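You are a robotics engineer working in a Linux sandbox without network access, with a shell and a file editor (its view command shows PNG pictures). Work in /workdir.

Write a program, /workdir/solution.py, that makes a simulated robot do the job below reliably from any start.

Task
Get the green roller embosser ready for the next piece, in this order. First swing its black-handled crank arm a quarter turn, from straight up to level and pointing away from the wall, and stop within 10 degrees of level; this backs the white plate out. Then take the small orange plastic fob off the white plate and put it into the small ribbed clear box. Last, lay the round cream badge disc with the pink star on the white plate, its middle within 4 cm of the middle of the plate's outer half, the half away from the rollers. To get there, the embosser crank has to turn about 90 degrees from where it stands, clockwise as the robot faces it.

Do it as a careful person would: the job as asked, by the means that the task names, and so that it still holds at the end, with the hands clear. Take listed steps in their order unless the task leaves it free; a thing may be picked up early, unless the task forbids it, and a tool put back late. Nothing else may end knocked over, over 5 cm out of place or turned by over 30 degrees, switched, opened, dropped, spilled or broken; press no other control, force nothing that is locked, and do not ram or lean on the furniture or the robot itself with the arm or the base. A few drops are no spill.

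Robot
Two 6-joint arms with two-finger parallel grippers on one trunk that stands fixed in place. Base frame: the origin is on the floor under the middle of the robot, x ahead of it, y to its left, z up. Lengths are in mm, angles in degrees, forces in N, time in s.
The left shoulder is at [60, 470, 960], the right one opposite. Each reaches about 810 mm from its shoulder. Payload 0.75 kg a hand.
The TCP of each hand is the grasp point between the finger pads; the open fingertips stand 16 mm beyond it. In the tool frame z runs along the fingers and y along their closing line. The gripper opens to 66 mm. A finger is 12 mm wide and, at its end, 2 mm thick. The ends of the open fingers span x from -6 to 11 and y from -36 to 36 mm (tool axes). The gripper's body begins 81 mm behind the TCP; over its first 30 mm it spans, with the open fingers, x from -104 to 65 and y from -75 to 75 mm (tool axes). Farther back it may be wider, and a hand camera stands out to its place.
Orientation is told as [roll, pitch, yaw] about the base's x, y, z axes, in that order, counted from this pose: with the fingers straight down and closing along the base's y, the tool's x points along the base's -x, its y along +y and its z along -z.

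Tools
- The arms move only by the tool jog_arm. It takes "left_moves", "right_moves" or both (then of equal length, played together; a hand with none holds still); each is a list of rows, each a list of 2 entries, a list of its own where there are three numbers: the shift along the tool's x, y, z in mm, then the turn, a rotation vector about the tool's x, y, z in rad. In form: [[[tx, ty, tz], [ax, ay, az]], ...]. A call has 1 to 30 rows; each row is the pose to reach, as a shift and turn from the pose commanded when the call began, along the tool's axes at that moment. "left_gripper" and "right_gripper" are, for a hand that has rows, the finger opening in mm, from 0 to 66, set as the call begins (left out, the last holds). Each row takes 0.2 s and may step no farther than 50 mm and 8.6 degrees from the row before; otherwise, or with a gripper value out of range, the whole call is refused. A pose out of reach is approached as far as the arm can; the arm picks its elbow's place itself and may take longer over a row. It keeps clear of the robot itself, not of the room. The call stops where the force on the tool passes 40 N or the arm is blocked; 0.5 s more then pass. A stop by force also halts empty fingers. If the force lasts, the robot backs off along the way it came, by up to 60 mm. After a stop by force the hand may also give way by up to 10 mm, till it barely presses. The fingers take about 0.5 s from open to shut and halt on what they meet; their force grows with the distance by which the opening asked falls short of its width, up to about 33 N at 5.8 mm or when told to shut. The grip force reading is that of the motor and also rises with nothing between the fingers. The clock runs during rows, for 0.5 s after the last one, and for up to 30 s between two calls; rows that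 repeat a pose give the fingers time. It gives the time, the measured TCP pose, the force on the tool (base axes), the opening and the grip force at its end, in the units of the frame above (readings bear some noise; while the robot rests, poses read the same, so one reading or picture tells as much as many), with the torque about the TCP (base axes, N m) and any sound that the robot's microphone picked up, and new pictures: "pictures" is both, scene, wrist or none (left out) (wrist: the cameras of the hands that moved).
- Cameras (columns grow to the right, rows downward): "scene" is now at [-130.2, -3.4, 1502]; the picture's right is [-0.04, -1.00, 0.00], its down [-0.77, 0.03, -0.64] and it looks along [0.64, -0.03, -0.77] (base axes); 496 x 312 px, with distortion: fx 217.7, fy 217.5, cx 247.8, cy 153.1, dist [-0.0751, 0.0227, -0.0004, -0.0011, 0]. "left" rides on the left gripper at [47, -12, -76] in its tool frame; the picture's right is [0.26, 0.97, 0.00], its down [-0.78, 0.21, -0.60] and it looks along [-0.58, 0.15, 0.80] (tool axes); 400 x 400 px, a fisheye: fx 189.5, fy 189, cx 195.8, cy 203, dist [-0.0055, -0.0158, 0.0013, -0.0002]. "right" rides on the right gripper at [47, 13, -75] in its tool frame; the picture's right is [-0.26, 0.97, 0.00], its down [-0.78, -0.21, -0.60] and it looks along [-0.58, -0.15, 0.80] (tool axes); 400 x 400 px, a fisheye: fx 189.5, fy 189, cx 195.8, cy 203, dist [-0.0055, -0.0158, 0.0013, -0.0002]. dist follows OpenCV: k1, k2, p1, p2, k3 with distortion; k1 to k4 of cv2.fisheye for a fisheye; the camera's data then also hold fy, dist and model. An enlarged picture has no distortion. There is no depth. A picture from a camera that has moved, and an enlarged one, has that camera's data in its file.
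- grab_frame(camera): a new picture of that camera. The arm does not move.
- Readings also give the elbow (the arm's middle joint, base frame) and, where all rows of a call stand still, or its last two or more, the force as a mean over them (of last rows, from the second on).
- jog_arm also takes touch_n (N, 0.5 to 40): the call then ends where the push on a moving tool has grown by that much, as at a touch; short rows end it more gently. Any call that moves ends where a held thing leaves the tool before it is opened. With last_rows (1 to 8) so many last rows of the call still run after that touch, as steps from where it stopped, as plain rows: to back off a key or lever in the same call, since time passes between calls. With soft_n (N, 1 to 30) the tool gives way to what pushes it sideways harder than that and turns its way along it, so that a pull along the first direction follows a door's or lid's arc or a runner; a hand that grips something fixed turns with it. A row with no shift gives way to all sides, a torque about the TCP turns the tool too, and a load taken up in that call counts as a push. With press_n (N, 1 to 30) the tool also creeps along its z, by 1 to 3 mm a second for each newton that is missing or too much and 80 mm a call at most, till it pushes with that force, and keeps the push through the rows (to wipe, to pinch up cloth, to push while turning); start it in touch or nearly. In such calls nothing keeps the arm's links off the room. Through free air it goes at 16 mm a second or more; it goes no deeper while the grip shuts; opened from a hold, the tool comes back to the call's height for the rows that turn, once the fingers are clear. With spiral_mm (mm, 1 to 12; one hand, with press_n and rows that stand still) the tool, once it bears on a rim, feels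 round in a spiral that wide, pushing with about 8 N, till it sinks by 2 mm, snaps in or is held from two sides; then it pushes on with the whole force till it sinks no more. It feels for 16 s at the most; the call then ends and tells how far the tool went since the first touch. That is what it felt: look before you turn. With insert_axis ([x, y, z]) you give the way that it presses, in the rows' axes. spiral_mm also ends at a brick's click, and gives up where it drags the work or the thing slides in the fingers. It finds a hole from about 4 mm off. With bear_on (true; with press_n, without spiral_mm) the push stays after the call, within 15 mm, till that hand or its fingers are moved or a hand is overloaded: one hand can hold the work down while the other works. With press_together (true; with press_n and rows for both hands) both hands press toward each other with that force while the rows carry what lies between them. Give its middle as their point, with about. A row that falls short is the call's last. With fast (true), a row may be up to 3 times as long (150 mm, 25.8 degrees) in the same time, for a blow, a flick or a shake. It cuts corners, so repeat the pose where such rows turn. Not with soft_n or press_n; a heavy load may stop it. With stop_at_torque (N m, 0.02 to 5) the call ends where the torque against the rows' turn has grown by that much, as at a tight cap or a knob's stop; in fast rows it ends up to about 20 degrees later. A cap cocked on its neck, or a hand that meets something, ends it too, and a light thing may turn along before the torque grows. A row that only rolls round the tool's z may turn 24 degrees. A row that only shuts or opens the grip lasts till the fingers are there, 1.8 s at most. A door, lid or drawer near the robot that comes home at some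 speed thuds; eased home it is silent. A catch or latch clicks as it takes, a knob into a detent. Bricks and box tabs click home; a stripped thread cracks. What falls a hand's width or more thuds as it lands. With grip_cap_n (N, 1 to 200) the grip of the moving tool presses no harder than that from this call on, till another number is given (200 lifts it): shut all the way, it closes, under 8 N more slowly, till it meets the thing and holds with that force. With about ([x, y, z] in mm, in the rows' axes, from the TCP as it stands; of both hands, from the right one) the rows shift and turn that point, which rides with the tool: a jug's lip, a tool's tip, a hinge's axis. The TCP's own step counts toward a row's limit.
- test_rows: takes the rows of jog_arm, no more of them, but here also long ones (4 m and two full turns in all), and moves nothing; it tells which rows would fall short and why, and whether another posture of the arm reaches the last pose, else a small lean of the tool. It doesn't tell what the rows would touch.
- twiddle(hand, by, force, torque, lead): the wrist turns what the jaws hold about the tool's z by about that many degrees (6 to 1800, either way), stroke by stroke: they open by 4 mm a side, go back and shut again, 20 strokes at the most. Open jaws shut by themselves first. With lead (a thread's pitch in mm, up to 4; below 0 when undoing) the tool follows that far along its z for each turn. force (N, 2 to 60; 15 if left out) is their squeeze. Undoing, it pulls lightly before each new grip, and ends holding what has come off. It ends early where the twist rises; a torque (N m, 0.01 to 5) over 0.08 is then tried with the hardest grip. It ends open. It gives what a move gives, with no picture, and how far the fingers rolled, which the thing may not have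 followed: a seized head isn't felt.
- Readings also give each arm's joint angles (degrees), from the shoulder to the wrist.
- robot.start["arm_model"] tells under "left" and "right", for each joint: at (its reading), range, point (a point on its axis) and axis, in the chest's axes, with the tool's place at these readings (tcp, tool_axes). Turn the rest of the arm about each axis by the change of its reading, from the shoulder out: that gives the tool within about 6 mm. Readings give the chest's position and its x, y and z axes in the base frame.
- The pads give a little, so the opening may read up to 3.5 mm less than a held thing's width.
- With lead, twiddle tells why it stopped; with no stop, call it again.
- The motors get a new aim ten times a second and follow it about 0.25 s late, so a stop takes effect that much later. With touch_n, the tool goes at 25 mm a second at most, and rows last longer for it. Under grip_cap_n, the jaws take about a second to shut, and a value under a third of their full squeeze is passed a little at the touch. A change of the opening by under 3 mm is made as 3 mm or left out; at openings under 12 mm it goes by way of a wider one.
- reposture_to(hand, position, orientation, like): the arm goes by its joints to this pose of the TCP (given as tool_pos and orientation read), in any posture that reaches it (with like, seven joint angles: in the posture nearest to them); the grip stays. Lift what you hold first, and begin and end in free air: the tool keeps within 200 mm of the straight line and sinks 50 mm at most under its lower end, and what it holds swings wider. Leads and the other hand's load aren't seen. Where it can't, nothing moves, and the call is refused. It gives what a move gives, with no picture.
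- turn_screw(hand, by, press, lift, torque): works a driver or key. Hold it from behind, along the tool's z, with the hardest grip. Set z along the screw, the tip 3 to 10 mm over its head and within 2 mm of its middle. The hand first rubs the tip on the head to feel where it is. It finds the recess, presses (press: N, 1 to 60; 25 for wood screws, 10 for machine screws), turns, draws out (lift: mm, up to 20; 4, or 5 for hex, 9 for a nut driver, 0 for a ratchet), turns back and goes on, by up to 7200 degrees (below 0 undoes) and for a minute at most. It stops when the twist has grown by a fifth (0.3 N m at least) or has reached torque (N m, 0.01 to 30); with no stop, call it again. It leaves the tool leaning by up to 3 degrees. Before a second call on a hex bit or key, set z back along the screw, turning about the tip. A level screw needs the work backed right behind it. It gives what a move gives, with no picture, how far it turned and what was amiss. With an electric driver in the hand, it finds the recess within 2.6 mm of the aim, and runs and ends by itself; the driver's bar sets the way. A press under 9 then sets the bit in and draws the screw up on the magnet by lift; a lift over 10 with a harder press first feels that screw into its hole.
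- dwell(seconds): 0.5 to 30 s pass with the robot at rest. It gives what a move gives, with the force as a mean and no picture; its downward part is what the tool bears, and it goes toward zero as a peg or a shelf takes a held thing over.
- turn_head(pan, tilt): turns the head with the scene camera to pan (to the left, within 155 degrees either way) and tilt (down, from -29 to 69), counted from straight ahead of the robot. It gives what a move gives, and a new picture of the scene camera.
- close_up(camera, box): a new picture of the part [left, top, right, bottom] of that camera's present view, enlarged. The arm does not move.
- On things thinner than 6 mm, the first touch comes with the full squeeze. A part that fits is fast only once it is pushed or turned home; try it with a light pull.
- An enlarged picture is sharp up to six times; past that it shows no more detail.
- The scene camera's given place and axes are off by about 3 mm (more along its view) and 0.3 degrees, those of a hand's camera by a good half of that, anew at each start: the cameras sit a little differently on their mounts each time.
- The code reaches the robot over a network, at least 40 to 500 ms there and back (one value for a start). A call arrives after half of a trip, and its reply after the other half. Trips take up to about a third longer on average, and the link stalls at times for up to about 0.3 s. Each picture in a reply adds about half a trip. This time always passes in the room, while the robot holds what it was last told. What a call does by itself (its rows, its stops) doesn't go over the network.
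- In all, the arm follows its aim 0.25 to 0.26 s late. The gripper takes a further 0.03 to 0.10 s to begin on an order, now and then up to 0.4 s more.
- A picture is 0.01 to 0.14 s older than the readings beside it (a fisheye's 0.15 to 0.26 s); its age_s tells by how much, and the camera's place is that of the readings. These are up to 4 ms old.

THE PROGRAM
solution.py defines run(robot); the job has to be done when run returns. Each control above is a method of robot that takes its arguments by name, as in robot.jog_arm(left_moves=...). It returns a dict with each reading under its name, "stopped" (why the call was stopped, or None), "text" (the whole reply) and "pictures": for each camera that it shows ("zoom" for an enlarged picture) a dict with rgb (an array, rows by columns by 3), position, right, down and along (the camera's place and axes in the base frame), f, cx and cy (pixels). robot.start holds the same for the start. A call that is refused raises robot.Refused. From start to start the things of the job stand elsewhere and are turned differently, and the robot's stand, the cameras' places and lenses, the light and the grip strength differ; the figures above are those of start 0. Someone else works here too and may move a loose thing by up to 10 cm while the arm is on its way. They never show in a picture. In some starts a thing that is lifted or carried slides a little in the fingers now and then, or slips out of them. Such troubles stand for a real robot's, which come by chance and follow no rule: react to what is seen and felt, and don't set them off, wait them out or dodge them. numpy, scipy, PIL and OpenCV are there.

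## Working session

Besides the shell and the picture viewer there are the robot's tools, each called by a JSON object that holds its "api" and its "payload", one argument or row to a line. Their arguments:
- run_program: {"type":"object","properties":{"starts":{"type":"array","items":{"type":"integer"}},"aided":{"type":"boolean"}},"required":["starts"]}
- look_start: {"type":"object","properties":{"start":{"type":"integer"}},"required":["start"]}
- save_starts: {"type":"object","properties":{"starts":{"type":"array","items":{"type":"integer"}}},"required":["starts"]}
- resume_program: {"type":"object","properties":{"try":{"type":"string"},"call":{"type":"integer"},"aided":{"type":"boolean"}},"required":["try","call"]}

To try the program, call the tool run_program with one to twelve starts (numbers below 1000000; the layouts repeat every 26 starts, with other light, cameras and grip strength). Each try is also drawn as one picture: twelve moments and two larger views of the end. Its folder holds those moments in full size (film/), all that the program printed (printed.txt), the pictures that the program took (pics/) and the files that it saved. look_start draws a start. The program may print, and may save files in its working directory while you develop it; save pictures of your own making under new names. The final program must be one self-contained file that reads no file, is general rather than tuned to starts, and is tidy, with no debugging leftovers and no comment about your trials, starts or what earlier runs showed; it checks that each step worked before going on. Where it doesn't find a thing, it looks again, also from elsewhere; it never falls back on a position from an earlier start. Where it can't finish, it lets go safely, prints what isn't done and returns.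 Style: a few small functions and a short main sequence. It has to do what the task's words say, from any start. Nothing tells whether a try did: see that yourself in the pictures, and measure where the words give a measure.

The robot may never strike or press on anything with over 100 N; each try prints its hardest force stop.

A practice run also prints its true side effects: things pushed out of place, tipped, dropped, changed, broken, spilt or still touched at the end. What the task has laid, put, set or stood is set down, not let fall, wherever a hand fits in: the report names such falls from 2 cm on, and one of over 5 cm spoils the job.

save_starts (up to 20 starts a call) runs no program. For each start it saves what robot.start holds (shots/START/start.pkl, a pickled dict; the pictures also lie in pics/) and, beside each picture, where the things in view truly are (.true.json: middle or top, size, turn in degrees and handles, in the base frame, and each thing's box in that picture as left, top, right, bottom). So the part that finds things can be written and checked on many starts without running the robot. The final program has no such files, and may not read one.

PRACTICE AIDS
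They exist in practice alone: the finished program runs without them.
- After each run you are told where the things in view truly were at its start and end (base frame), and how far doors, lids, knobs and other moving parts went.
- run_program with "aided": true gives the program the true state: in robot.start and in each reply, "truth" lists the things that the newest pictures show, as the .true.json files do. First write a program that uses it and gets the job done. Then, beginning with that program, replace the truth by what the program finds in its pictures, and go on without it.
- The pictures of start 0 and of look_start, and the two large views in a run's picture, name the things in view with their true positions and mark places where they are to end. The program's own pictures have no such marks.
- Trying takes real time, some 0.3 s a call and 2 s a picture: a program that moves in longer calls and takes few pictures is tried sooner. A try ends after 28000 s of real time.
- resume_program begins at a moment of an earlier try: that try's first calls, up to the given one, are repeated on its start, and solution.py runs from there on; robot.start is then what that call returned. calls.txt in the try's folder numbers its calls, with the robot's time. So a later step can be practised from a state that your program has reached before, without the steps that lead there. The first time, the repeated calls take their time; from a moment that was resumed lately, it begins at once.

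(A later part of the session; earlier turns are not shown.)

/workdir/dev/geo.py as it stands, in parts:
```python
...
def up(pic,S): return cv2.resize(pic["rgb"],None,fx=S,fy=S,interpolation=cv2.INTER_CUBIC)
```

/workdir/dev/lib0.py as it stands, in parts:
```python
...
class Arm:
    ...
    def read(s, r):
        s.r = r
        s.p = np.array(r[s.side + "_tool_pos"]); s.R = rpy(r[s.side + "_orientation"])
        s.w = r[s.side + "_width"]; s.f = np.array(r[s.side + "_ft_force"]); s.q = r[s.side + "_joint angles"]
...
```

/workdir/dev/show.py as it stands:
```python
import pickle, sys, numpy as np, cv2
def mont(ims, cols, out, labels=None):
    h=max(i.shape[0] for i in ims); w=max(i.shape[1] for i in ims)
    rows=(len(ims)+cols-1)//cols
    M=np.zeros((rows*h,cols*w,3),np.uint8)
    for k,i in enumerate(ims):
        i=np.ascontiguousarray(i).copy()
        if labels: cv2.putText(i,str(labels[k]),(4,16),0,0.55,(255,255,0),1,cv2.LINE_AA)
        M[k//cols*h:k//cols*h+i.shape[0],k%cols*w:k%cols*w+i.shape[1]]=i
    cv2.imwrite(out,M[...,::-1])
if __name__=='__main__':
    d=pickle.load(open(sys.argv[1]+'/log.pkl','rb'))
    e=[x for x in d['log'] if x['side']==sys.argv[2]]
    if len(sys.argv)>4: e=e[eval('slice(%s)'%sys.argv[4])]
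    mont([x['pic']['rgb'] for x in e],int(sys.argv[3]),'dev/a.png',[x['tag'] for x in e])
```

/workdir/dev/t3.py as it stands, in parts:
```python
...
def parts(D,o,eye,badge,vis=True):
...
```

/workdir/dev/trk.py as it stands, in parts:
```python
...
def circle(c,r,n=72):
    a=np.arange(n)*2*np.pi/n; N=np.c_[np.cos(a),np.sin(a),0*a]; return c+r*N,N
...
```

View /workdir/dev/a.png

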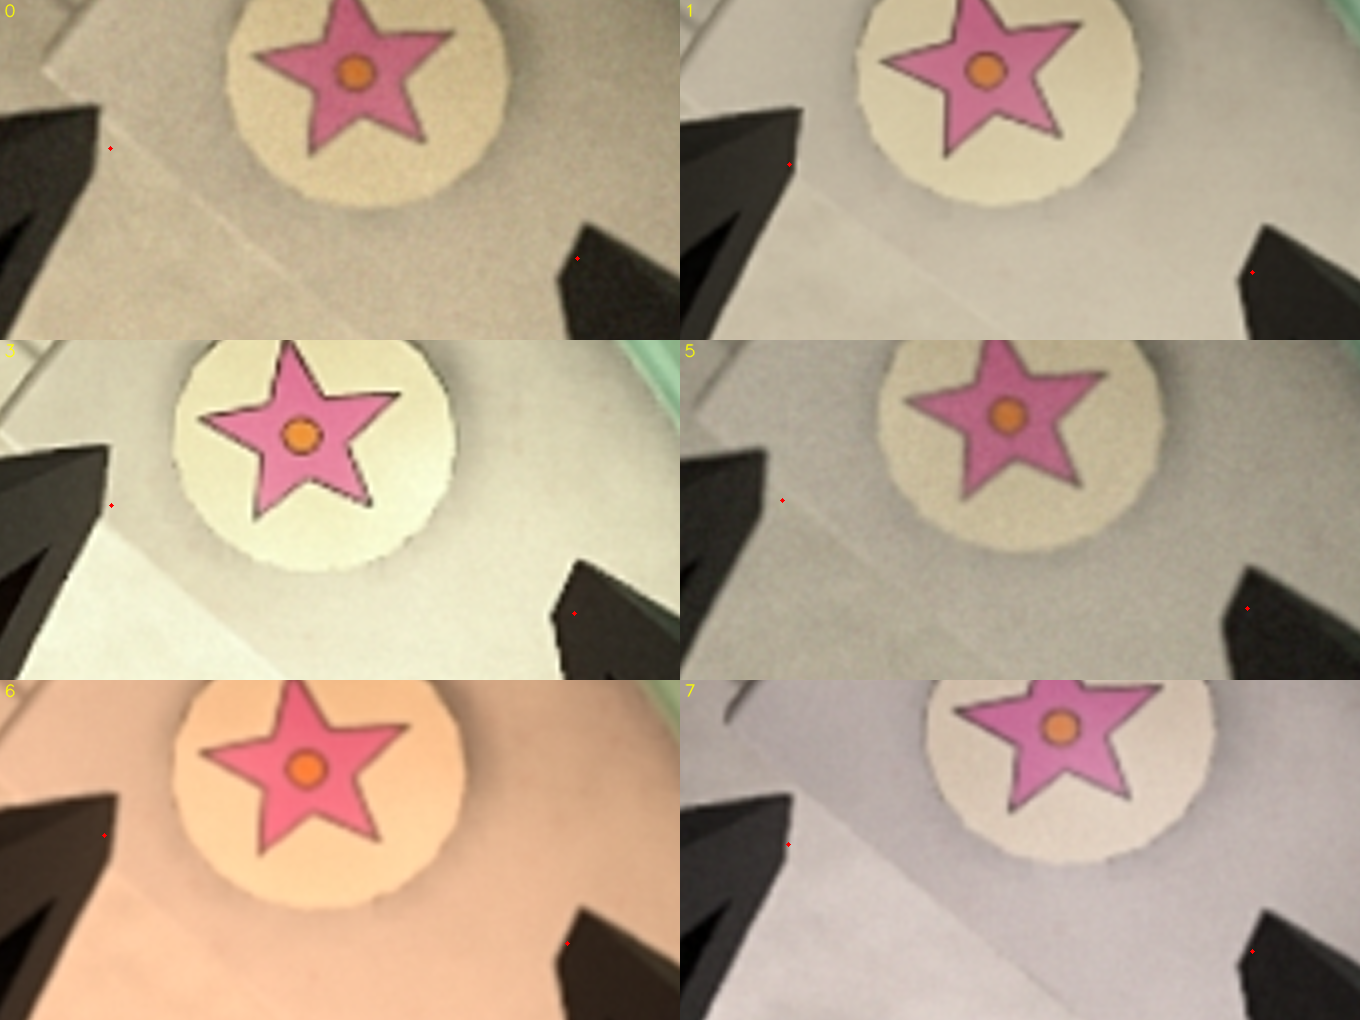

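```bash
cd /workdir; cat > dev/see.py <<'E'
"""Turns the embosser's crank level, puts the fob into the box and lays the badge on the plate.

Lengths are in mm, angles in degrees. The work is planned in the embosser's frame: origin on the
bench under the rollers, x along them towards the crank, y against the plate's way out, z up.
The head camera finds that frame; the hand cameras tell where each hand truly is in it.
"""
import cv2
import numpy as np
from scipy import ndimage
from scipy.optimize import least_squares
from scipy.spatial import ConvexHull
from scipy.spatial.transform import Rotation

X, Y, Z = np.eye(3)


class Failed(Exception):
    """A step cannot be finished."""


def turn(vector):
    """Rotation matrix of a rotation vector in degrees."""
    return Rotation.from_rotvec(vector, degrees=True).as_matrix()


def turn_between(start, end):
    """Rotation vector in degrees that takes one orientation to the other."""
    return Rotation.from_matrix(end @ start.T).as_rotvec(degrees=True)


def unit(vectors):
    return vectors / (np.linalg.norm(vectors, axis=-1, keepdims=True) + 1e-9)


def grid(reach, step):
    """Level offsets that fill a square."""
    line = np.arange(-reach, reach + 0.1, step)
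    return np.array([(x, y, 0) for x in line for y in line])


# ---------------------------------------------------------------- shapes

def solid(*levels):
    """Corners of a convex solid stacked from rounded rectangles (half x, half y, radius, z)."""
    angles = np.radians(np.arange(7.5, 360, 15))
    c, s = np.cos(angles), np.sin(angles)
    return np.vstack([np.c_[np.sign(c) * (hx - r) + r * c, np.sign(s) * (hy - r) + r * s, z + 0 * c]
                      for hx, hy, r, z in levels])


def block(hx, hy, radius, bottom, top, bevel):
    narrow = (hx - bevel, hy - bevel, max(radius - bevel, 0.1))
    return solid((*narrow, bottom), (hx, hy, radius, bottom + bevel), (hx, hy, radius, top - bevel), (*narrow, top))


class Part:
    """A convex shape of one colour. Its pose is x, y, z and an angle about its axis."""

    def __init__(self, corners, colour, pose=(0, 0, 0, 0), axis=Z):
        self.corners, self.colour, self.axis = corners, colour, axis
        self.pose = np.array(pose, float)
        self.low, self.high = corners.min(0), corners.max(0)

    def outside(self, local):
        return local @ turn(self.pose[3] * self.axis).T + self.pose[:3]

    def inside(self, points):
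        return (points - self.pose[:3]) @ turn(self.pose[3] * self.axis)

    def outline(self, eye):
        """Points on the silhouette seen from eye and their outward normals, in the part's axes."""
        eye = self.inside(eye)
        rays = self.corners - eye
        ahead = unit(np.clip(eye, self.low, self.high) - eye)
        across = np.linalg.svd(ahead[None])[2][1:]
        ring = self.corners[ConvexHull(rays @ across.T / (rays @ ahead)[:, None]).vertices]
        edges = np.roll(ring, -1, 0) - ring
        lengths = np.linalg.norm(edges, axis=1)
        ends = np.cumsum(lengths)
        along = np.arange(0.1, ends[-1], min(ends[-1] / 60, 8))
        k = np.searchsorted(ends, along)
        points = ring[k] + edges[k] * (1 - (ends[k] - along) / lengths[k])[:, None]
        normals = unit(np.cross(edges[k], points - eye))
        return points, normals * np.sign(np.sum(normals * (points - self.corners.mean(0)), 1))[:, None]

    def hides(self, points, eye):
        way = eye - points + 1e-9
        near, far = (self.low - points) / way, (self.high - points) / way
        return np.maximum(np.minimum(near, far).max(1), 0) < np.minimum(np.maximum(near, far).min(1), 1)


class Thing(Part):
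    """A loose part. It bears a mark of some colour on top and can be told apart at these angles."""

    def __init__(self, name, corners, colour, mark, angles):
        super().__init__(corners, colour)
        self.name, self.mark, self.angles = name, mark, angles


BASE = Part(block(89.3, 209.8, 3, 7, 19.5, 1.8), "green")
HOUSING = Part(block(87.5, 42.7, 3, 19, 154, 1.8), "green")


def finger(side):
    """The end of an open finger, about the point between the fingertips, in the tool's axes."""
    return np.array([(x * (5.5 + 0.28 * s), side * (33 + y), -s)
                     for s in (0, 16) for x in (-1, 1) for y in (0.13 * s, 1.5 + 0.46 * s)])


# ---------------------------------------------------------------- pictures

def colours(rgb):
    """One image for each colour of interest; NaN where something else is in the way."""
    image = cv2.GaussianBlur(np.asarray(rgb, np.float32), (0, 0), 0.7)
    image /= np.percentile(image, 88, axis=(0, 1)) + 1
    r, g, b = image.transpose(2, 0, 1)
    total = r + g + b + 0.15
    green, pink = 300 * (g - r) / total, 300 * (r + b - 2 * g) / total
    tinted = ndimage.binary_dilation((green > 14) | (pink > 35) | (r - b > 0.12 * total), iterations=2)
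    found = {"green": green, "white": -green, "orange": 300 * np.minimum(r - g, g - b) / total, "pink": pink,
             "cream": 120 * (r + g - 1.2 * b), "dim": np.where(tinted, np.nan, -150 * np.log(total)),
             "clear": np.where(tinted, 0.0, 30.0)}
    robot = ndimage.binary_dilation(image.max(2) < 0.28, iterations=2)
    found = {name: np.where(robot, np.nan, value) for name, value in found.items()}
    return {**found, "black": -40 * np.minimum(total, 2)}


class View:
    """A picture and its camera's place; move(shift, rotation) takes it to another frame."""

    def __init__(self, picture):
        self.lens, self.colours = picture, colours(picture["rgb"])
        self.eye = np.array(picture["position"], float)
        self.axes = np.array([picture["right"], picture["down"], picture["along"]], float)

    def move(self, start, end, rotation):
        self.eye, self.axes = end + rotation @ (self.eye - start), self.axes @ rotation.T
        return self

    def pixels(self, points):
        x, y, z = np.moveaxis((points - self.eye) @ self.axes.T, -1, 0)
        model, k = self.lens.get("model"), self.lens.get("dist")
        if model == "fisheye":
            angle = np.arctan2(np.hypot(x, y), z)
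            scale = angle * (1 + k[0] * angle**2 + k[1] * angle**4) / (np.hypot(x, y) + 1e-9)
        else:
            scale = 1 / np.maximum(z, 1e-3)
            if model:
                square = (x * x + y * y) * scale**2
                scale = scale * (1 + k[0] * square + k[1] * square**2)
        f = self.lens["f"]
        return np.stack([x * scale * f + self.lens["cx"], y * scale * self.lens.get("fy", f) + self.lens["cy"]], -1)

    def value(self, colour, pixels):
        return ndimage.map_coordinates(self.colours[colour], [pixels[..., 1], pixels[..., 0]], order=1, cval=np.nan)

    def at(self, colour, points):
        return self.value(colour, self.pixels(points))

    def edges(self, part, span):
        """Matches a part's outline with the steepest fall of its colour within span pixels."""
        local, outward = part.outline(self.eye)
        points = part.outside(local)
        start = self.pixels(points)
        normals = unit(self.pixels(part.outside(local + 0.3 * outward)) - start)
        steps = np.arange(-span - 1.5, span + 1.6, 0.5)
        values = self.value(part.colour, start[:, None] + normals[:, None] * steps[:, None])
        fall = np.nan_to_num(values[:, :-4] - values[:, 4:])
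        k = fall[:, 1:-1].argmax(1) + 1
        before, peak, after = (fall[np.arange(len(k)), k + d] for d in (-1, 0, 1))
        found = (peak > 6) & (np.minimum(before, after) > 0) & (peak >= np.maximum(before, after))
        if part is not HOUSING and part.colour != "black":
            found &= ~HOUSING.hides(points, self.eye)
        offset = steps[k + 2] + 0.25 * (before - after) / np.minimum(before - 2 * peak + after, -1e-6)
        return local[found], (start + normals * offset[:, None])[found], normals[found], len(local)


def fit(view, parts, spans, pivot=np.zeros(3), camera_doubt=(0,) * 6):
    """Moves the camera (about pivot) and the parts till their outlines lie on the picture's edges.

    parts maps each part to the doubt in its pose. Returns the camera's shift and turn, and for
    each part the share of its outline that was matched.
    """
    doubt = np.concatenate([camera_doubt, *parts.values()]).astype(float)
    guess = np.concatenate([np.zeros(6), *(part.pose for part in parts)])
    free, eye, axes = doubt > 0, view.eye, view.axes

    def apply(step):
        state = guess.copy()
        state[free] += step * doubt[free]
        view.eye, view.axes = eye, axes
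        view.move(pivot, pivot + state[:3], turn(state[3:6]))
        for part, pose in zip(parts, state[6:].reshape(-1, 4)):
            part.pose = pose
        return state[:3], turn(state[3:6])

    def misses(part):
        local, seen, normals, _ = matches[part]
        return np.sum((view.pixels(part.outside(local)) - seen) * normals, 1)

    def cost(step, scale):
        apply(step)
        miss = np.concatenate([misses(part) for part in parts]) / scale
        return np.r_[miss / np.sqrt(1 + miss**2), step]

    step = np.zeros(free.sum())
    for span in spans:
        matches = {part: view.edges(part, span) for part in parts}
        step = least_squares(cost, step, args=(span / 2,), max_nfev=8).x
        shift, twist = apply(step)
    return shift, twist, {part: np.sum(np.abs(misses(part)) < 1.5) / matches[part][3] for part in parts}


def search(view, thing, centre, reach, floor):
    """Puts a thing where its outline shows best near centre; returns how well it shows, 0 to 1."""
    tile, best, pose = grid(14, 4), 0, thing.pose
    spots = np.r_[centre[:2], 0] + grid(32 * (reach // 32), 32)
    for spot in spots + floor(spots)[:, None] * Z:
        marked = view.at(thing.mark, (spot + tile + thing.high[2] * Z)[:, None] + grid(6, 12)).mean(1) > 15
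        for angle in thing.angles if marked.any() else ():
            thing.pose = np.r_[spot, angle]
            local, outward = thing.outline(view.eye)
            inner, outer = (view.at(thing.colour, thing.outside(local + d * outward) + tile[marked, None]) for d in (-3, 3))
            scores = np.nan_to_num(np.clip((inner - outer) / 10, -1, 1)).mean(1)
            if scores.max() > best:
                best, pose = scores.max(), np.r_[spot + tile[marked][scores.argmax()], angle]
    thing.pose = pose
    return best


def green_blob(view):
    """Pixels of the largest green patch."""
    labels, count = ndimage.label(ndimage.binary_opening(view.colours["green"] > 18))
    sizes = np.bincount(labels.ravel())[1:]
    if not count or sizes.max() < 400:
        return None
    return np.argwhere(labels == 1 + sizes.argmax())[:, ::-1]


def rough_frame(view, blob):
    """The embosser's frame, as a part, from how far its green patch reaches in each direction."""
    frame = Part(np.vstack([BASE.corners, HOUSING.corners]), "green")
    angles = np.radians(np.arange(0, 360, 10))
    ways = np.array([np.cos(angles), np.sin(angles)])
    extent = (blob @ ways).max(0)

    def miss(pose):
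        frame.pose = pose
        return (view.pixels(frame.outside(frame.corners)) @ ways).max(0) - extent

    ray = np.r_[(blob.mean(0) - (view.lens["cx"], view.lens["cy"])) / view.lens["f"], 1] @ view.axes
    frame.pose = least_squares(miss, np.r_[view.eye + 800 * unit(ray), 0], loss="soft_l1", x_scale=(1, 1, 1, 0.3)).x
    return frame
E
cat > dev/tp.py <<'E'
import pickle,sys,time,numpy as np,cv2; sys.path.insert(0,'dev')
from see import *
import geo
from show import mont
np.set_printoptions(precision=1,suppress=True,linewidth=170)
STARTS=(0,1,3,5,6,7,8,9,10,13)
def load(s): return pickle.load(open(f'runs/008_start{s}/log.pkl','rb'))
def origin(tr): return np.array(next(t for t in tr if t['name']=='embosser crank')['pivot'])-[90,0,125]
def overlay(view,parts,S=2):
    im=geo.up(view.lens,S)
    for p in parts:
        l,o=p.outline(view.eye)
        for u in view.pixels(p.outside(l)):
            if np.abs(u).max()<2000: cv2.circle(im,tuple(np.round((u+.5)*S-.5).astype(int).tolist()),1,(255,0,0),-1)
    return im
def things(boxd=(40,42.5,6), hd=(11,25,100)):
    plate=Part(block(68.5,85.5,1,23.5,31,0.5),'white',(0,-55,0,0))
    handle=Part(block(hd[0],hd[0],hd[0],hd[1],hd[2],1)[:,[2,0,1]]+75*Z,'black',(90,0,125,0),X)
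    fob=Thing('fob',block(15,21,4,0,9,1.5),'orange','orange',range(0,180,20))
    box=Thing('box',solid((boxd[0],boxd[0],boxd[2],0),(boxd[1],boxd[1],boxd[2],50)),'dim','clear',range(-30,60,15))
    badge=Thing('badge',solid((29,29,29,0),(29,29,29,3),(28,28,28,4)),'cream','pink',[0])
    return plate,handle,fob,box,badge
def mkfloor(plate):
    def floor(P):
        h=np.zeros(len(P))
        for p in (BASE,plate):
            l=p.inside(P); h=np.where(((l>p.low)&(l<p.high))[:,:2].all(1),p.high[2],h)
        return h
    return floor
def rel(tr,o,key):
    t=[t for t in tr if t['name'].startswith(key)]
    return (np.array(t[0]['centre'])-o)[:2] if t else np.full(2,np.nan)
if __name__=='__main__':
    ims=[]
    for s in STARTS:
        d=load(s); o=origin(d['truth']); L={e['tag']:e for e in d['log']}
        t0=time.time()
        v0=View(d['start']['pictures']['scene']); f0=rough_frame(v0,green_blob(v0)).pose.copy()
        v=View(L['scene']['pic']); fr=rough_frame(v,green_blob(v))
        print(s,'start',f0-np.r_[o,0],'aimed',fr.pose-np.r_[o,0],end=' ')
        z=View(L['zoom']['pic']).move(fr.pose[:3],np.zeros(3),turn(-fr.pose[3]*Z))
        plate,handle,fob,box,badge=things()
        sh,tw,share=fit(z,{BASE:[0]*4,HOUSING:[0]*4,plate:(0,20,0,0)},(12,8,4,2,2),camera_doubt=(30,30,30,.3,.3,5))
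        print('fit',sh,turn_between(np.eye(3),tw),np.round(list(share.values()),2),'eye err',z.eye+o-L['zoom']['pic']['position'],'plate',plate.pose[1].round(1),round(time.time()-t0,1))
        for th,key in ((fob,'pre'),(box,'rib'),(badge,'pri')):
            t0=time.time(); sc=search(z,th,np.array([0,-100]),330,mkfloor(plate)); p0=th.pose.copy()
            _,_,share=fit(z,{th:(10,10,0,20)},(5,3,2))
            print('    ',th.name,round(sc,2),p0,th.pose,'err',th.pose[:2]-rel(d['truth'],o,key),round(share[th],2),round(time.time()-t0,1))
        ims.append(overlay(z,[BASE,HOUSING,plate,handle,fob,box,badge]))
    mont(ims[:4],2,'dev/a.png',STARTS)
E
python3 dev/tp.py
```

```text
0 start [ 37.8  14.3 -35.4  -0.2] aimed [ 39.7  15.4 -37.4   0.2] fit [ 34.2  14.7 -37.5] [-0.2  0.6  0.2] [0.8 0.4 0.5] eye err [2.8 1.9 6.7] plate -54.1 0.2
     fob 1.0 [   2. -106.   31.    0.] [   3.2 -104.3   31.    -0.1] err [3.2 0.7] 0.72 0.1
     box 0.92 [  70. -270.    0.    0.] [  70.3 -273.2    0.    -0.4] err [0.3 1.8] 0.97 1.4
     badge 1.0 [ -86. -270.    0.    0.] [ -87.  -269.4    0.   -15.2] err [3.  0.6] 1.0 0.1
1 start [ 28.9  13.6 -33.6   1.5] aimed [ 27.4  14.1 -32.7  -0.3] fit [ 29.1  14.1 -33.9] [-0.1  0.5 -0.5] [0.8 0.4 0.5] eye err [6.8 3.8 3.8] plate -54.4 0.1
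     fob 1.0 [   2. -106.   31.    0.] [   1.6 -104.3   31.     9. ] err [1.6 0.7] 0.75 0.1
     box 0.9 [  70. -274.    0.    0.] [  70.4 -273.6    0.     0. ] err [0.4 1.4] 0.93 1.5
     badge 1.0 [ -86. -270.    0.    0.] [ -87.2 -269.7    0.   -14.4] err [2.8 0.3] 1.0 0.1
3 start [ 37.1   9.2 -49.3  -0.3] aimed [ 32.4  11.2 -46.4   0.7] fit [ 38.2  16.8 -44.3] [-0.1 -0.3  0.5] [0.5 0.4 0.5] eye err [ 1.3  8.8 -0.3] plate -54.3 0.1
     fob 1.0 [   2. -106.   31.    0.] [   1.8 -104.5   31.     0. ] err [1.8 0.5] 0.68 0.1
     box 0.96 [  70. -274.    0.    0.] [  69.7 -273.5    0.     1.7] err [-0.3  1.5] 0.92 1.3
     badge 1.0 [ -90. -270.    0.    0.] [ -89.1 -270.1    0.   -14.3] err [ 0.9 -0.1] 1.0 0.1
5 start [ 35.6  16.1 -47.6  -0.1] aimed [ 33.1  15.4 -43.7  -0.4] fit [ 34.5  20.3 -38.3] [ 0.1  0.2 -0.2] [0.8 0.4 0.5] eye err [5.4 1.  6.5] plate -54.3 0.1
     fob 1.0 [   2. -106.   31.    0.] [   1.4 -104.6   31.    10.3] err [1.4 0.4] 0.68 0.1
     box 0.99 [  66. -274.    0.    0.] [  70.4 -273.7    0.     0.4] err [0.4 1.3] 1.0 1.4
     badge 1.0 [ -86. -270.    0.    0.] [ -87.2 -269.5    0.    14.7] err [2.8 0.5] 1.0 0.1
6 start [ 26.7  11.5 -32.8  -0.1] aimed [ 25.5  11.5 -29.1   0.5] fit [ 29.    9.8 -31.6] [-0.1  0.6  0.5] [0.8 0.3 0.4] eye err [10.8 -0.7  3.1] plate -54.3 0.1
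     fob 1.0 [   2. -106.   31.    0.] [   3.5 -104.3   31.     1.1] err [3.5 0.7] 0.7 0.1
     box 0.93 [  70. -270.    0.    0.] [  70.6 -273.3    0.     1.1] err [0.6 1.7] 0.87 1.4
     badge 1.0 [ -86. -270.    0.    0.] [ -86.5 -270.1    0.   -14.1] err [ 3.5 -0.1] 1.0 0.1
7 start [ 298.   227.  -336.8   26.5] aimed [ 271.9  212.7 -259.5 -105.5] fit [ -2.   -9.1 -16.9] [0.  0.  6.3] [0.1 0.  0. ] eye err [1204.9 -332.2  242.5] plate -55.0 0.1
     fob 0.82 [286.  30.   0.  20.] [285.   32.1   0.   20. ] err [285.  137.1] 0.78 0.1
     box 0.4 [-286. -134.    0.   45.] [-287.1 -133.9    0.    46. ] err [-357.1  141.1] 0.25 1.3
     badge 0.3 [286.  42.   0.   0.] [287.5  49.1   0.   -8.4] err [377.5 319.1] 0.33 0.0
8 start [ 27.4   5.9 -30.3   0.5] aimed [ 34.7   7.1 -33.7   0.4] fit [ 32.4  12.8 -33.3] [0.2 0.6 0.2] [0.8 0.4 0.5] eye err [4.5 4.9 5.5] plate -54.2 0.1
     fob 1.0 [   2. -106.   31.    0.] [   4.1 -104.3   31.     1.7] err [4.1 0.7] 0.65 0.1
     box 0.95 [  74. -274.    0.    0.] [  70.6 -273.6    0.    -0. ] err [0.6 1.4] 0.95 1.5
     badge 1.0 [ -86. -270.    0.    0.] [ -86.1 -269.5    0.   -14.8] err [3.9 0.5] 1.0 0.1
9 start [ 35.6  19.  -34.7   0.2] aimed [ 34.5  19.6 -32.4   0.2] fit [ 35.7  16.8 -37.5] [-0.2  0.6 -0.1] [0.8 0.4 0.5] eye err [7.4 1.9 1.7] plate -53.9 0.1
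     fob 1.0 [   2. -106.   31.    0.] [   4.  -104.5   31.    -0.6] err [4.  0.5] 0.7 0.1
     box 0.99 [  70. -274.    0.    0.] [  70.2 -273.2    0.     0.4] err [0.2 1.8] 0.93 1.5
     badge 1.0 [ -86. -270.    0.    0.] [ -85.9 -269.4    0.   -16.2] err [4.1 0.6] 1.0 0.1
10 start [ 32.2  10.1 -36.8  -0.2] aimed [ 31.3  10.7 -35.    0.7] fit [ 37.4  13.7 -40.1] [-0.1  0.6  0.5] [0.9 0.3 0.4] eye err [13.1  5.8  0.7] plate -54.2 0.1
     fob 1.0 [   2. -106.   31.    0.] [   2.1 -104.1   31.     7.6] err [2.1 0.9] 0.75 0.1
     box 0.97 [  70. -270.    0.    0.] [  70.6 -272.8    0.     1.2] err [0.6 2.2] 0.9 1.4
     badge 1.0 [ -86. -270.    0.    0.] [ -86.7 -269.9    0.   -14.4] err [3.3 0.1] 1.0 0.1
13 start [ 30.1  16.4 -31.2  -0. ] aimed [ 35.4  16.7 -33.3  -0.3] fit [ 35.9  19.1 -36.7] [ 0.1  0.6 -0.2] [0.8 0.4 0.4] eye err [ 8.7 -0.4  1.9] plate -54.0 0.1
     fob 1.0 [   2. -106.   31.    0.] [   2.5 -104.5   31.     7.3] err [2.5 0.5] 0.8 0.1
     box 1.0 [  70. -274.    0.    0.] [  70.7 -273.4    0.     0.5] err [0.7 1.6] 0.98 1.5
     badge 1.0 [ -86. -270.    0.    0.] [ -85.8 -269.2    0.    15.5] err [4.2 0.8] 1.0 0.1
```

View /workdir/dev/a.png

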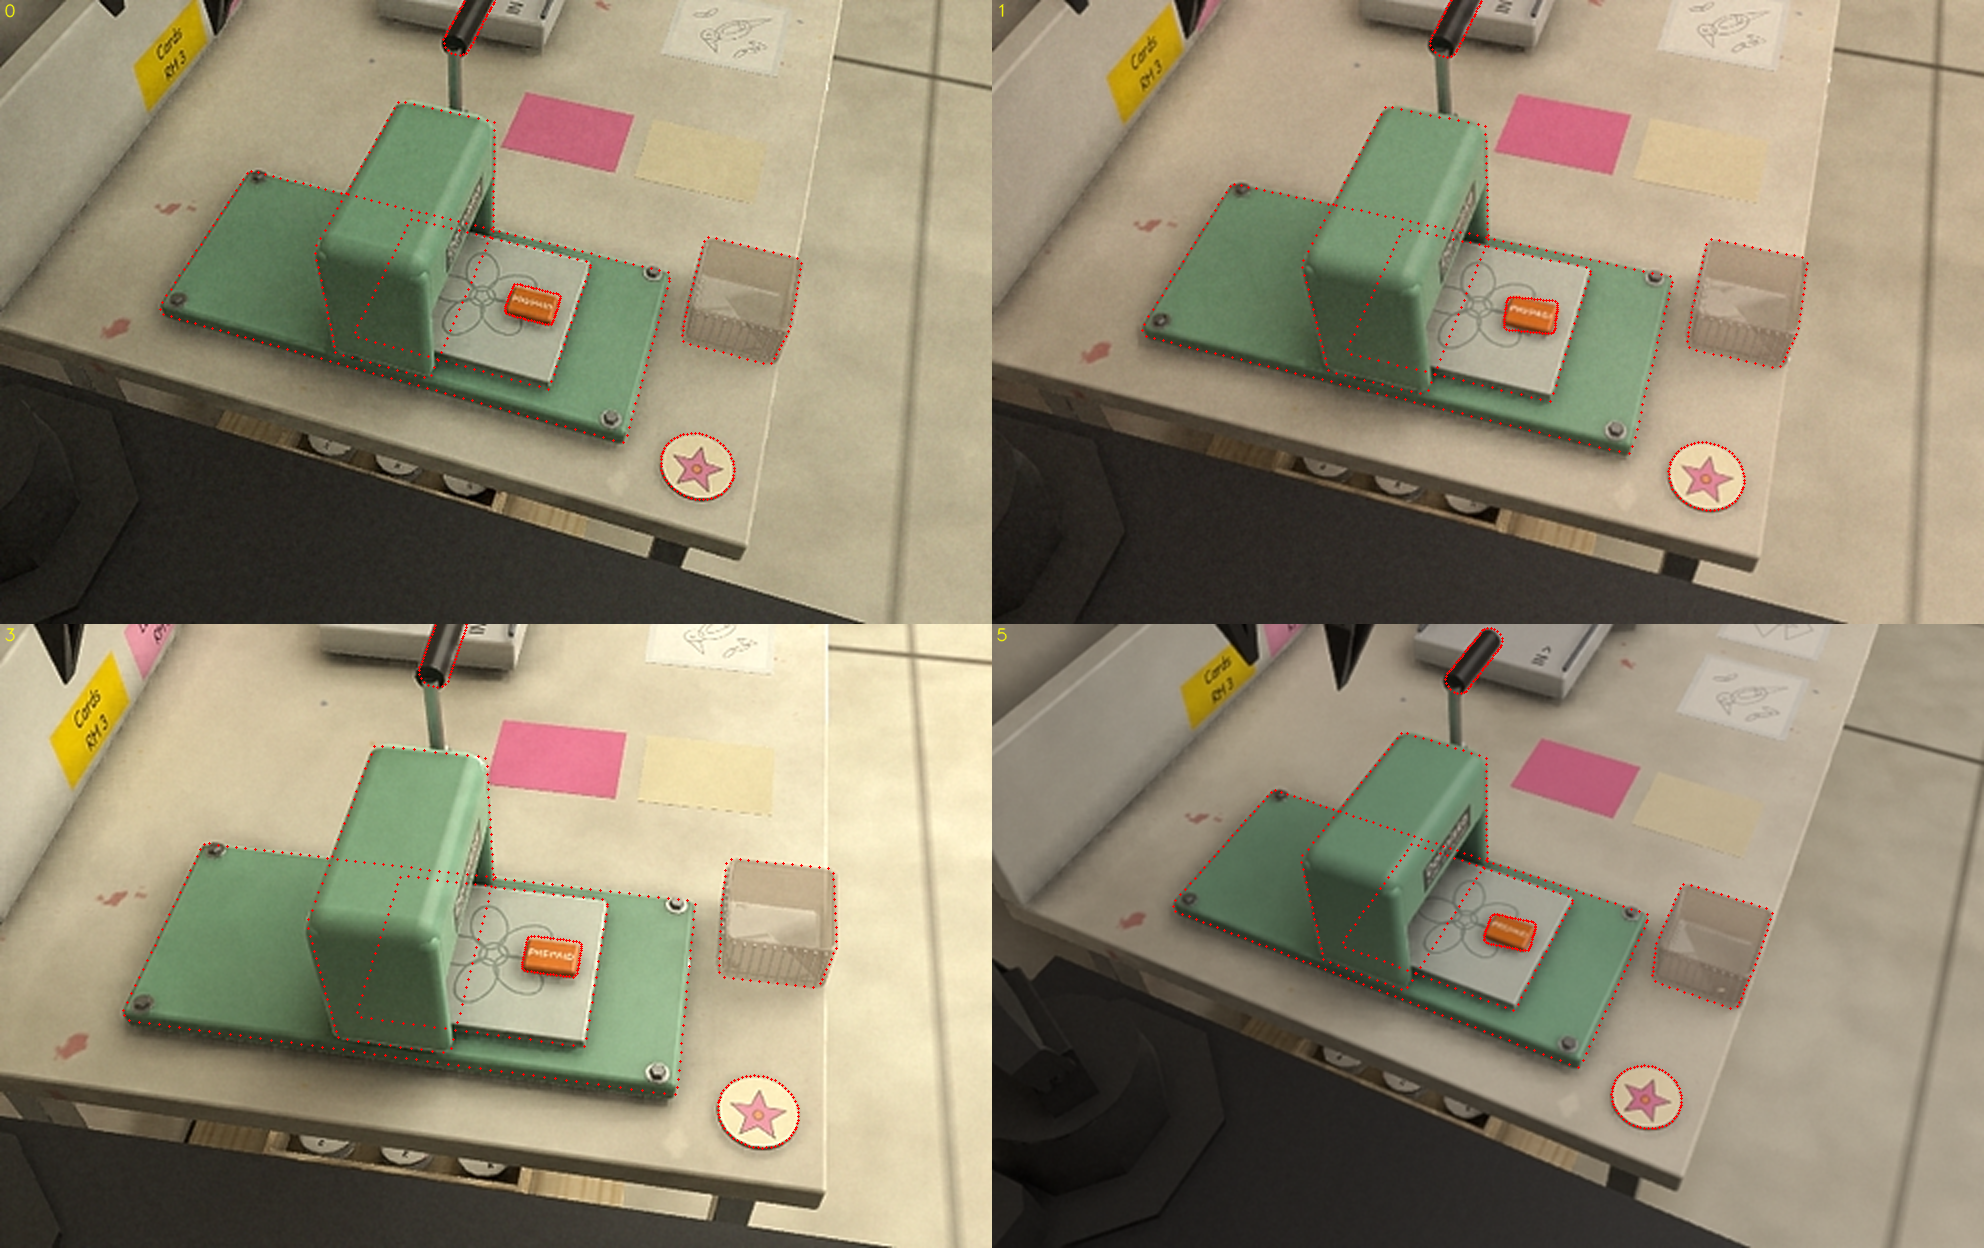

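```bash
cd /workdir; python3 - <<'E'
import re
s=open('dev/see.py').read()
s=s.replace("robot = ndimage.binary_dilation(image.max(2) < 0.28, iterations=2)","robot = ndimage.binary_dilation(ndimage.binary_opening((image.max(2) < 0.3) & (np.abs(green) < 10)), iterations=2)")
s=s.replace("scores = np.nan_to_num(np.clip((inner - outer) / 10, -1, 1)).mean(1)","scores = np.nan_to_num((inner - outer) / np.hypot(inner - outer, 12)).mean(1)")
open('dev/see.py','w').write(s)
E
python3 dev/tp.py; python3 - <<'E'
import sys; sys.path.insert(0,'/workdir/dev')
import os; os.chdir('/workdir')
from tp import *
ims=[];lab=[]
for s,tag in ((7,'zoom'),(3,'zoom'),(6,'over'),(7,'box')):
    d=load(s); L={e['tag']:e for e in d['log']}; c=colours(L[tag]['pic']['rgb'])
    ims.append(L[tag]['pic']['rgb']); lab.append(s)
    for k,(a,b) in (('green',(-20,80)),('dim',(-190,-90)),('cream',(40,160))):
        g=np.clip((c[k]-a)/(b-a)*255,0,255); im=np.dstack([np.nan_to_num(g)]*3).astype(np.uint8); im[np.isnan(g)]=(0,0,160); ims.append(im); lab.append(k)
mont(ims,4,'dev/a.png',lab)
E
```

```text
0 start [ 37.8  14.3 -35.4  -0.2] aimed [ 39.7  15.4 -37.4   0.2] fit [ 34.2  14.7 -37.5] [-0.2  0.6  0.2] [0.8 0.4 0.5] eye err [2.8 1.9 6.7] plate -54.1 0.3
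     fob 0.95 [   2. -106.   31.    0.] [   3.2 -104.3   31.    -0.1] err [3.2 0.7] 0.72 0.1
     box 0.81 [  70. -274.    0.    0.] [  70.3 -273.2    0.    -0.3] err [0.3 1.8] 0.97 1.6
     badge 0.92 [ -86. -270.    0.    0.] [ -87.  -269.4    0.   -15.2] err [3.  0.6] 1.0 0.1
1 start [ 28.9  13.6 -33.6   1.5] aimed [ 27.4  14.1 -32.7  -0.3] fit [ 29.1  14.1 -33.9] [-0.1  0.5 -0.5] [0.8 0.4 0.5] eye err [6.8 3.8 3.8] plate -54.4 0.2
     fob 0.93 [   2. -106.   31.    0.] [   1.6 -104.3   31.     9. ] err [1.6 0.7] 0.75 0.1
     box 0.82 [  70. -274.    0.    0.] [  70.4 -273.6    0.     0. ] err [0.4 1.4] 0.93 1.5
     badge 0.9 [ -86. -270.    0.    0.] [ -87.2 -269.7    0.   -14.4] err [2.8 0.3] 1.0 0.1
3 start [ 34.4   8.8 -47.5   0.5] aimed [ 32.4  11.2 -46.4   0.7] fit [ 38.3  16.8 -44.3] [-0.1 -0.3  0.5] [0.5 0.4 0.5] eye err [ 1.4  9.  -0.2] plate -54.3 0.1
     fob 0.91 [   2. -106.   31.    0.] [   1.8 -104.5   31.     0. ] err [1.8 0.5] 0.68 0.1
     box 0.87 [  70. -274.    0.    0.] [  69.7 -273.5    0.     1.7] err [-0.3  1.5] 0.9 1.4
     badge 0.88 [ -90. -270.    0.    0.] [ -89.1 -270.1    0.   -14.3] err [ 0.9 -0.1] 1.0 0.1
5 start [ 35.6  16.1 -47.6  -0.1] aimed [ 33.1  15.4 -43.7  -0.4] fit [ 34.5  20.3 -38.3] [ 0.1  0.2 -0.2] [0.8 0.4 0.5] eye err [5.4 1.  6.5] plate -54.3 0.1
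     fob 0.92 [   2. -102.   31.    0.] [   1.4 -104.6   31.    10.2] err [1.4 0.4] 0.7 0.1
     box 0.91 [  70. -274.    0.    0.] [  70.4 -273.7    0.     0.4] err [0.4 1.3] 1.0 1.7
     badge 0.91 [ -86. -270.    0.    0.] [ -87.2 -269.5    0.    14.7] err [2.8 0.5] 1.0 0.1
6 start [ 26.7  11.5 -32.8  -0.1] aimed [ 25.5  11.5 -29.1   0.5] fit [ 29.1   9.9 -31.7] [-0.1  0.6  0.5] [0.8 0.3 0.4] eye err [11.  -0.7  3.1] plate -54.3 0.2
     fob 0.95 [   2. -106.   31.    0.] [   3.6 -104.3   31.     1.1] err [3.6 0.7] 0.7 0.2
     box 0.82 [  70. -270.    0.    0.] [  70.7 -273.3    0.     1.1] err [0.7 1.7] 0.87 2.9
     badge 0.93 [ -86. -270.    0.    0.] [ -86.4 -270.1    0.   -14.1] err [ 3.6 -0.1] 1.0 0.1
7 start [ 33.4  12.8 -44.1  -0.4] aimed [ 35.7  17.1 -43.5  -0.8] fit [ 38.7  19.4 -43.1] [-0.1 -0.3 -0.9] [0.5 0.5 0.5] eye err [-0.9  5.2 -1.5] plate -54.3 0.2
     fob 0.94 [  -2. -106.   31.    0.] [   1.6 -104.6   31.    -1. ] err [1.6 0.4] 0.68 0.2
     box 0.8 [  70. -274.    0.    0.] [  69.6 -272.9    0.    -0.8] err [-0.4  2.1] 0.83 2.6
     badge 0.92 [ -90. -270.    0.    0.] [ -89.5 -270.     0.   -13.8] err [ 0.5 -0. ] 1.0 0.1
8 start [ 27.4   5.9 -30.3   0.5] aimed [ 34.7   7.1 -33.7   0.4] fit [ 32.5  12.8 -33.3] [0.2 0.6 0.2] [0.8 0.4 0.5] eye err [4.5 4.9 5.5] plate -54.2 0.1
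     fob 0.93 [   2. -106.   31.    0.] [   4.1 -104.3   31.     1.7] err [4.1 0.7] 0.65 0.1
     box 0.87 [  70. -274.    0.    0.] [  70.6 -273.6    0.    -0. ] err [0.6 1.4] 0.95 1.6
     badge 0.92 [ -86. -270.    0.    0.] [ -86.1 -269.5    0.   -14.8] err [3.9 0.5] 1.0 0.1
9 start [ 35.6  19.  -34.7   0.2] aimed [ 34.5  19.6 -32.4   0.2] fit [ 35.7  16.8 -37.4] [-0.2  0.6 -0.1] [0.8 0.4 0.5] eye err [7.5 1.9 1.8] plate -54.0 0.1
     fob 0.95 [   2. -106.   31.    0.] [   4.  -104.5   31.    -0.6] err [4.  0.5] 0.7 0.1
     box 0.89 [  70. -274.    0.    0.] [  70.1 -273.2    0.     0.4] err [0.1 1.8] 0.93 1.7
     badge 0.92 [ -86. -270.    0.    0.] [ -85.9 -269.4    0.   -16.2] err [4.1 0.6] 1.0 0.1
10 start [ 32.2  10.1 -36.8  -0.2] aimed [ 31.3  10.7 -35.    0.7] fit [ 37.4  13.7 -40.1] [-0.1  0.6  0.5] [0.9 0.3 0.4] eye err [13.1  5.8  0.7] plate -54.2 0.1
     fob 0.93 [   2. -102.   31.    0.] [   2.1 -104.1   31.     7.7] err [2.1 0.9] 0.75 0.1
     box 0.85 [  70. -270.    0.    0.] [  70.6 -272.8    0.     1.2] err [0.6 2.2] 0.9 1.5
     badge 0.92 [ -86. -270.    0.    0.] [ -86.7 -269.9    0.   -14.4] err [3.3 0.1] 1.0 0.1
13 start [ 30.1  16.4 -31.2  -0. ] aimed [ 35.4  16.7 -33.3  -0.3] fit [ 35.9  19.1 -36.7] [ 0.2  0.6 -0.2] [0.8 0.4 0.5] eye err [ 8.8 -0.4  1.9] plate -54.0 0.1
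     fob 0.94 [   2. -106.   31.    0.] [   2.5 -104.5   31.     7.3] err [2.5 0.5] 0.8 0.1
     box 0.92 [  70. -274.    0.    0.] [  70.7 -273.4    0.     0.5] err [0.7 1.6] 0.98 1.7
     badge 0.89 [ -86. -270.    0.    0.] [ -85.9 -269.2    0.    15.6] err [4.1 0.8] 1.0 0.1
```

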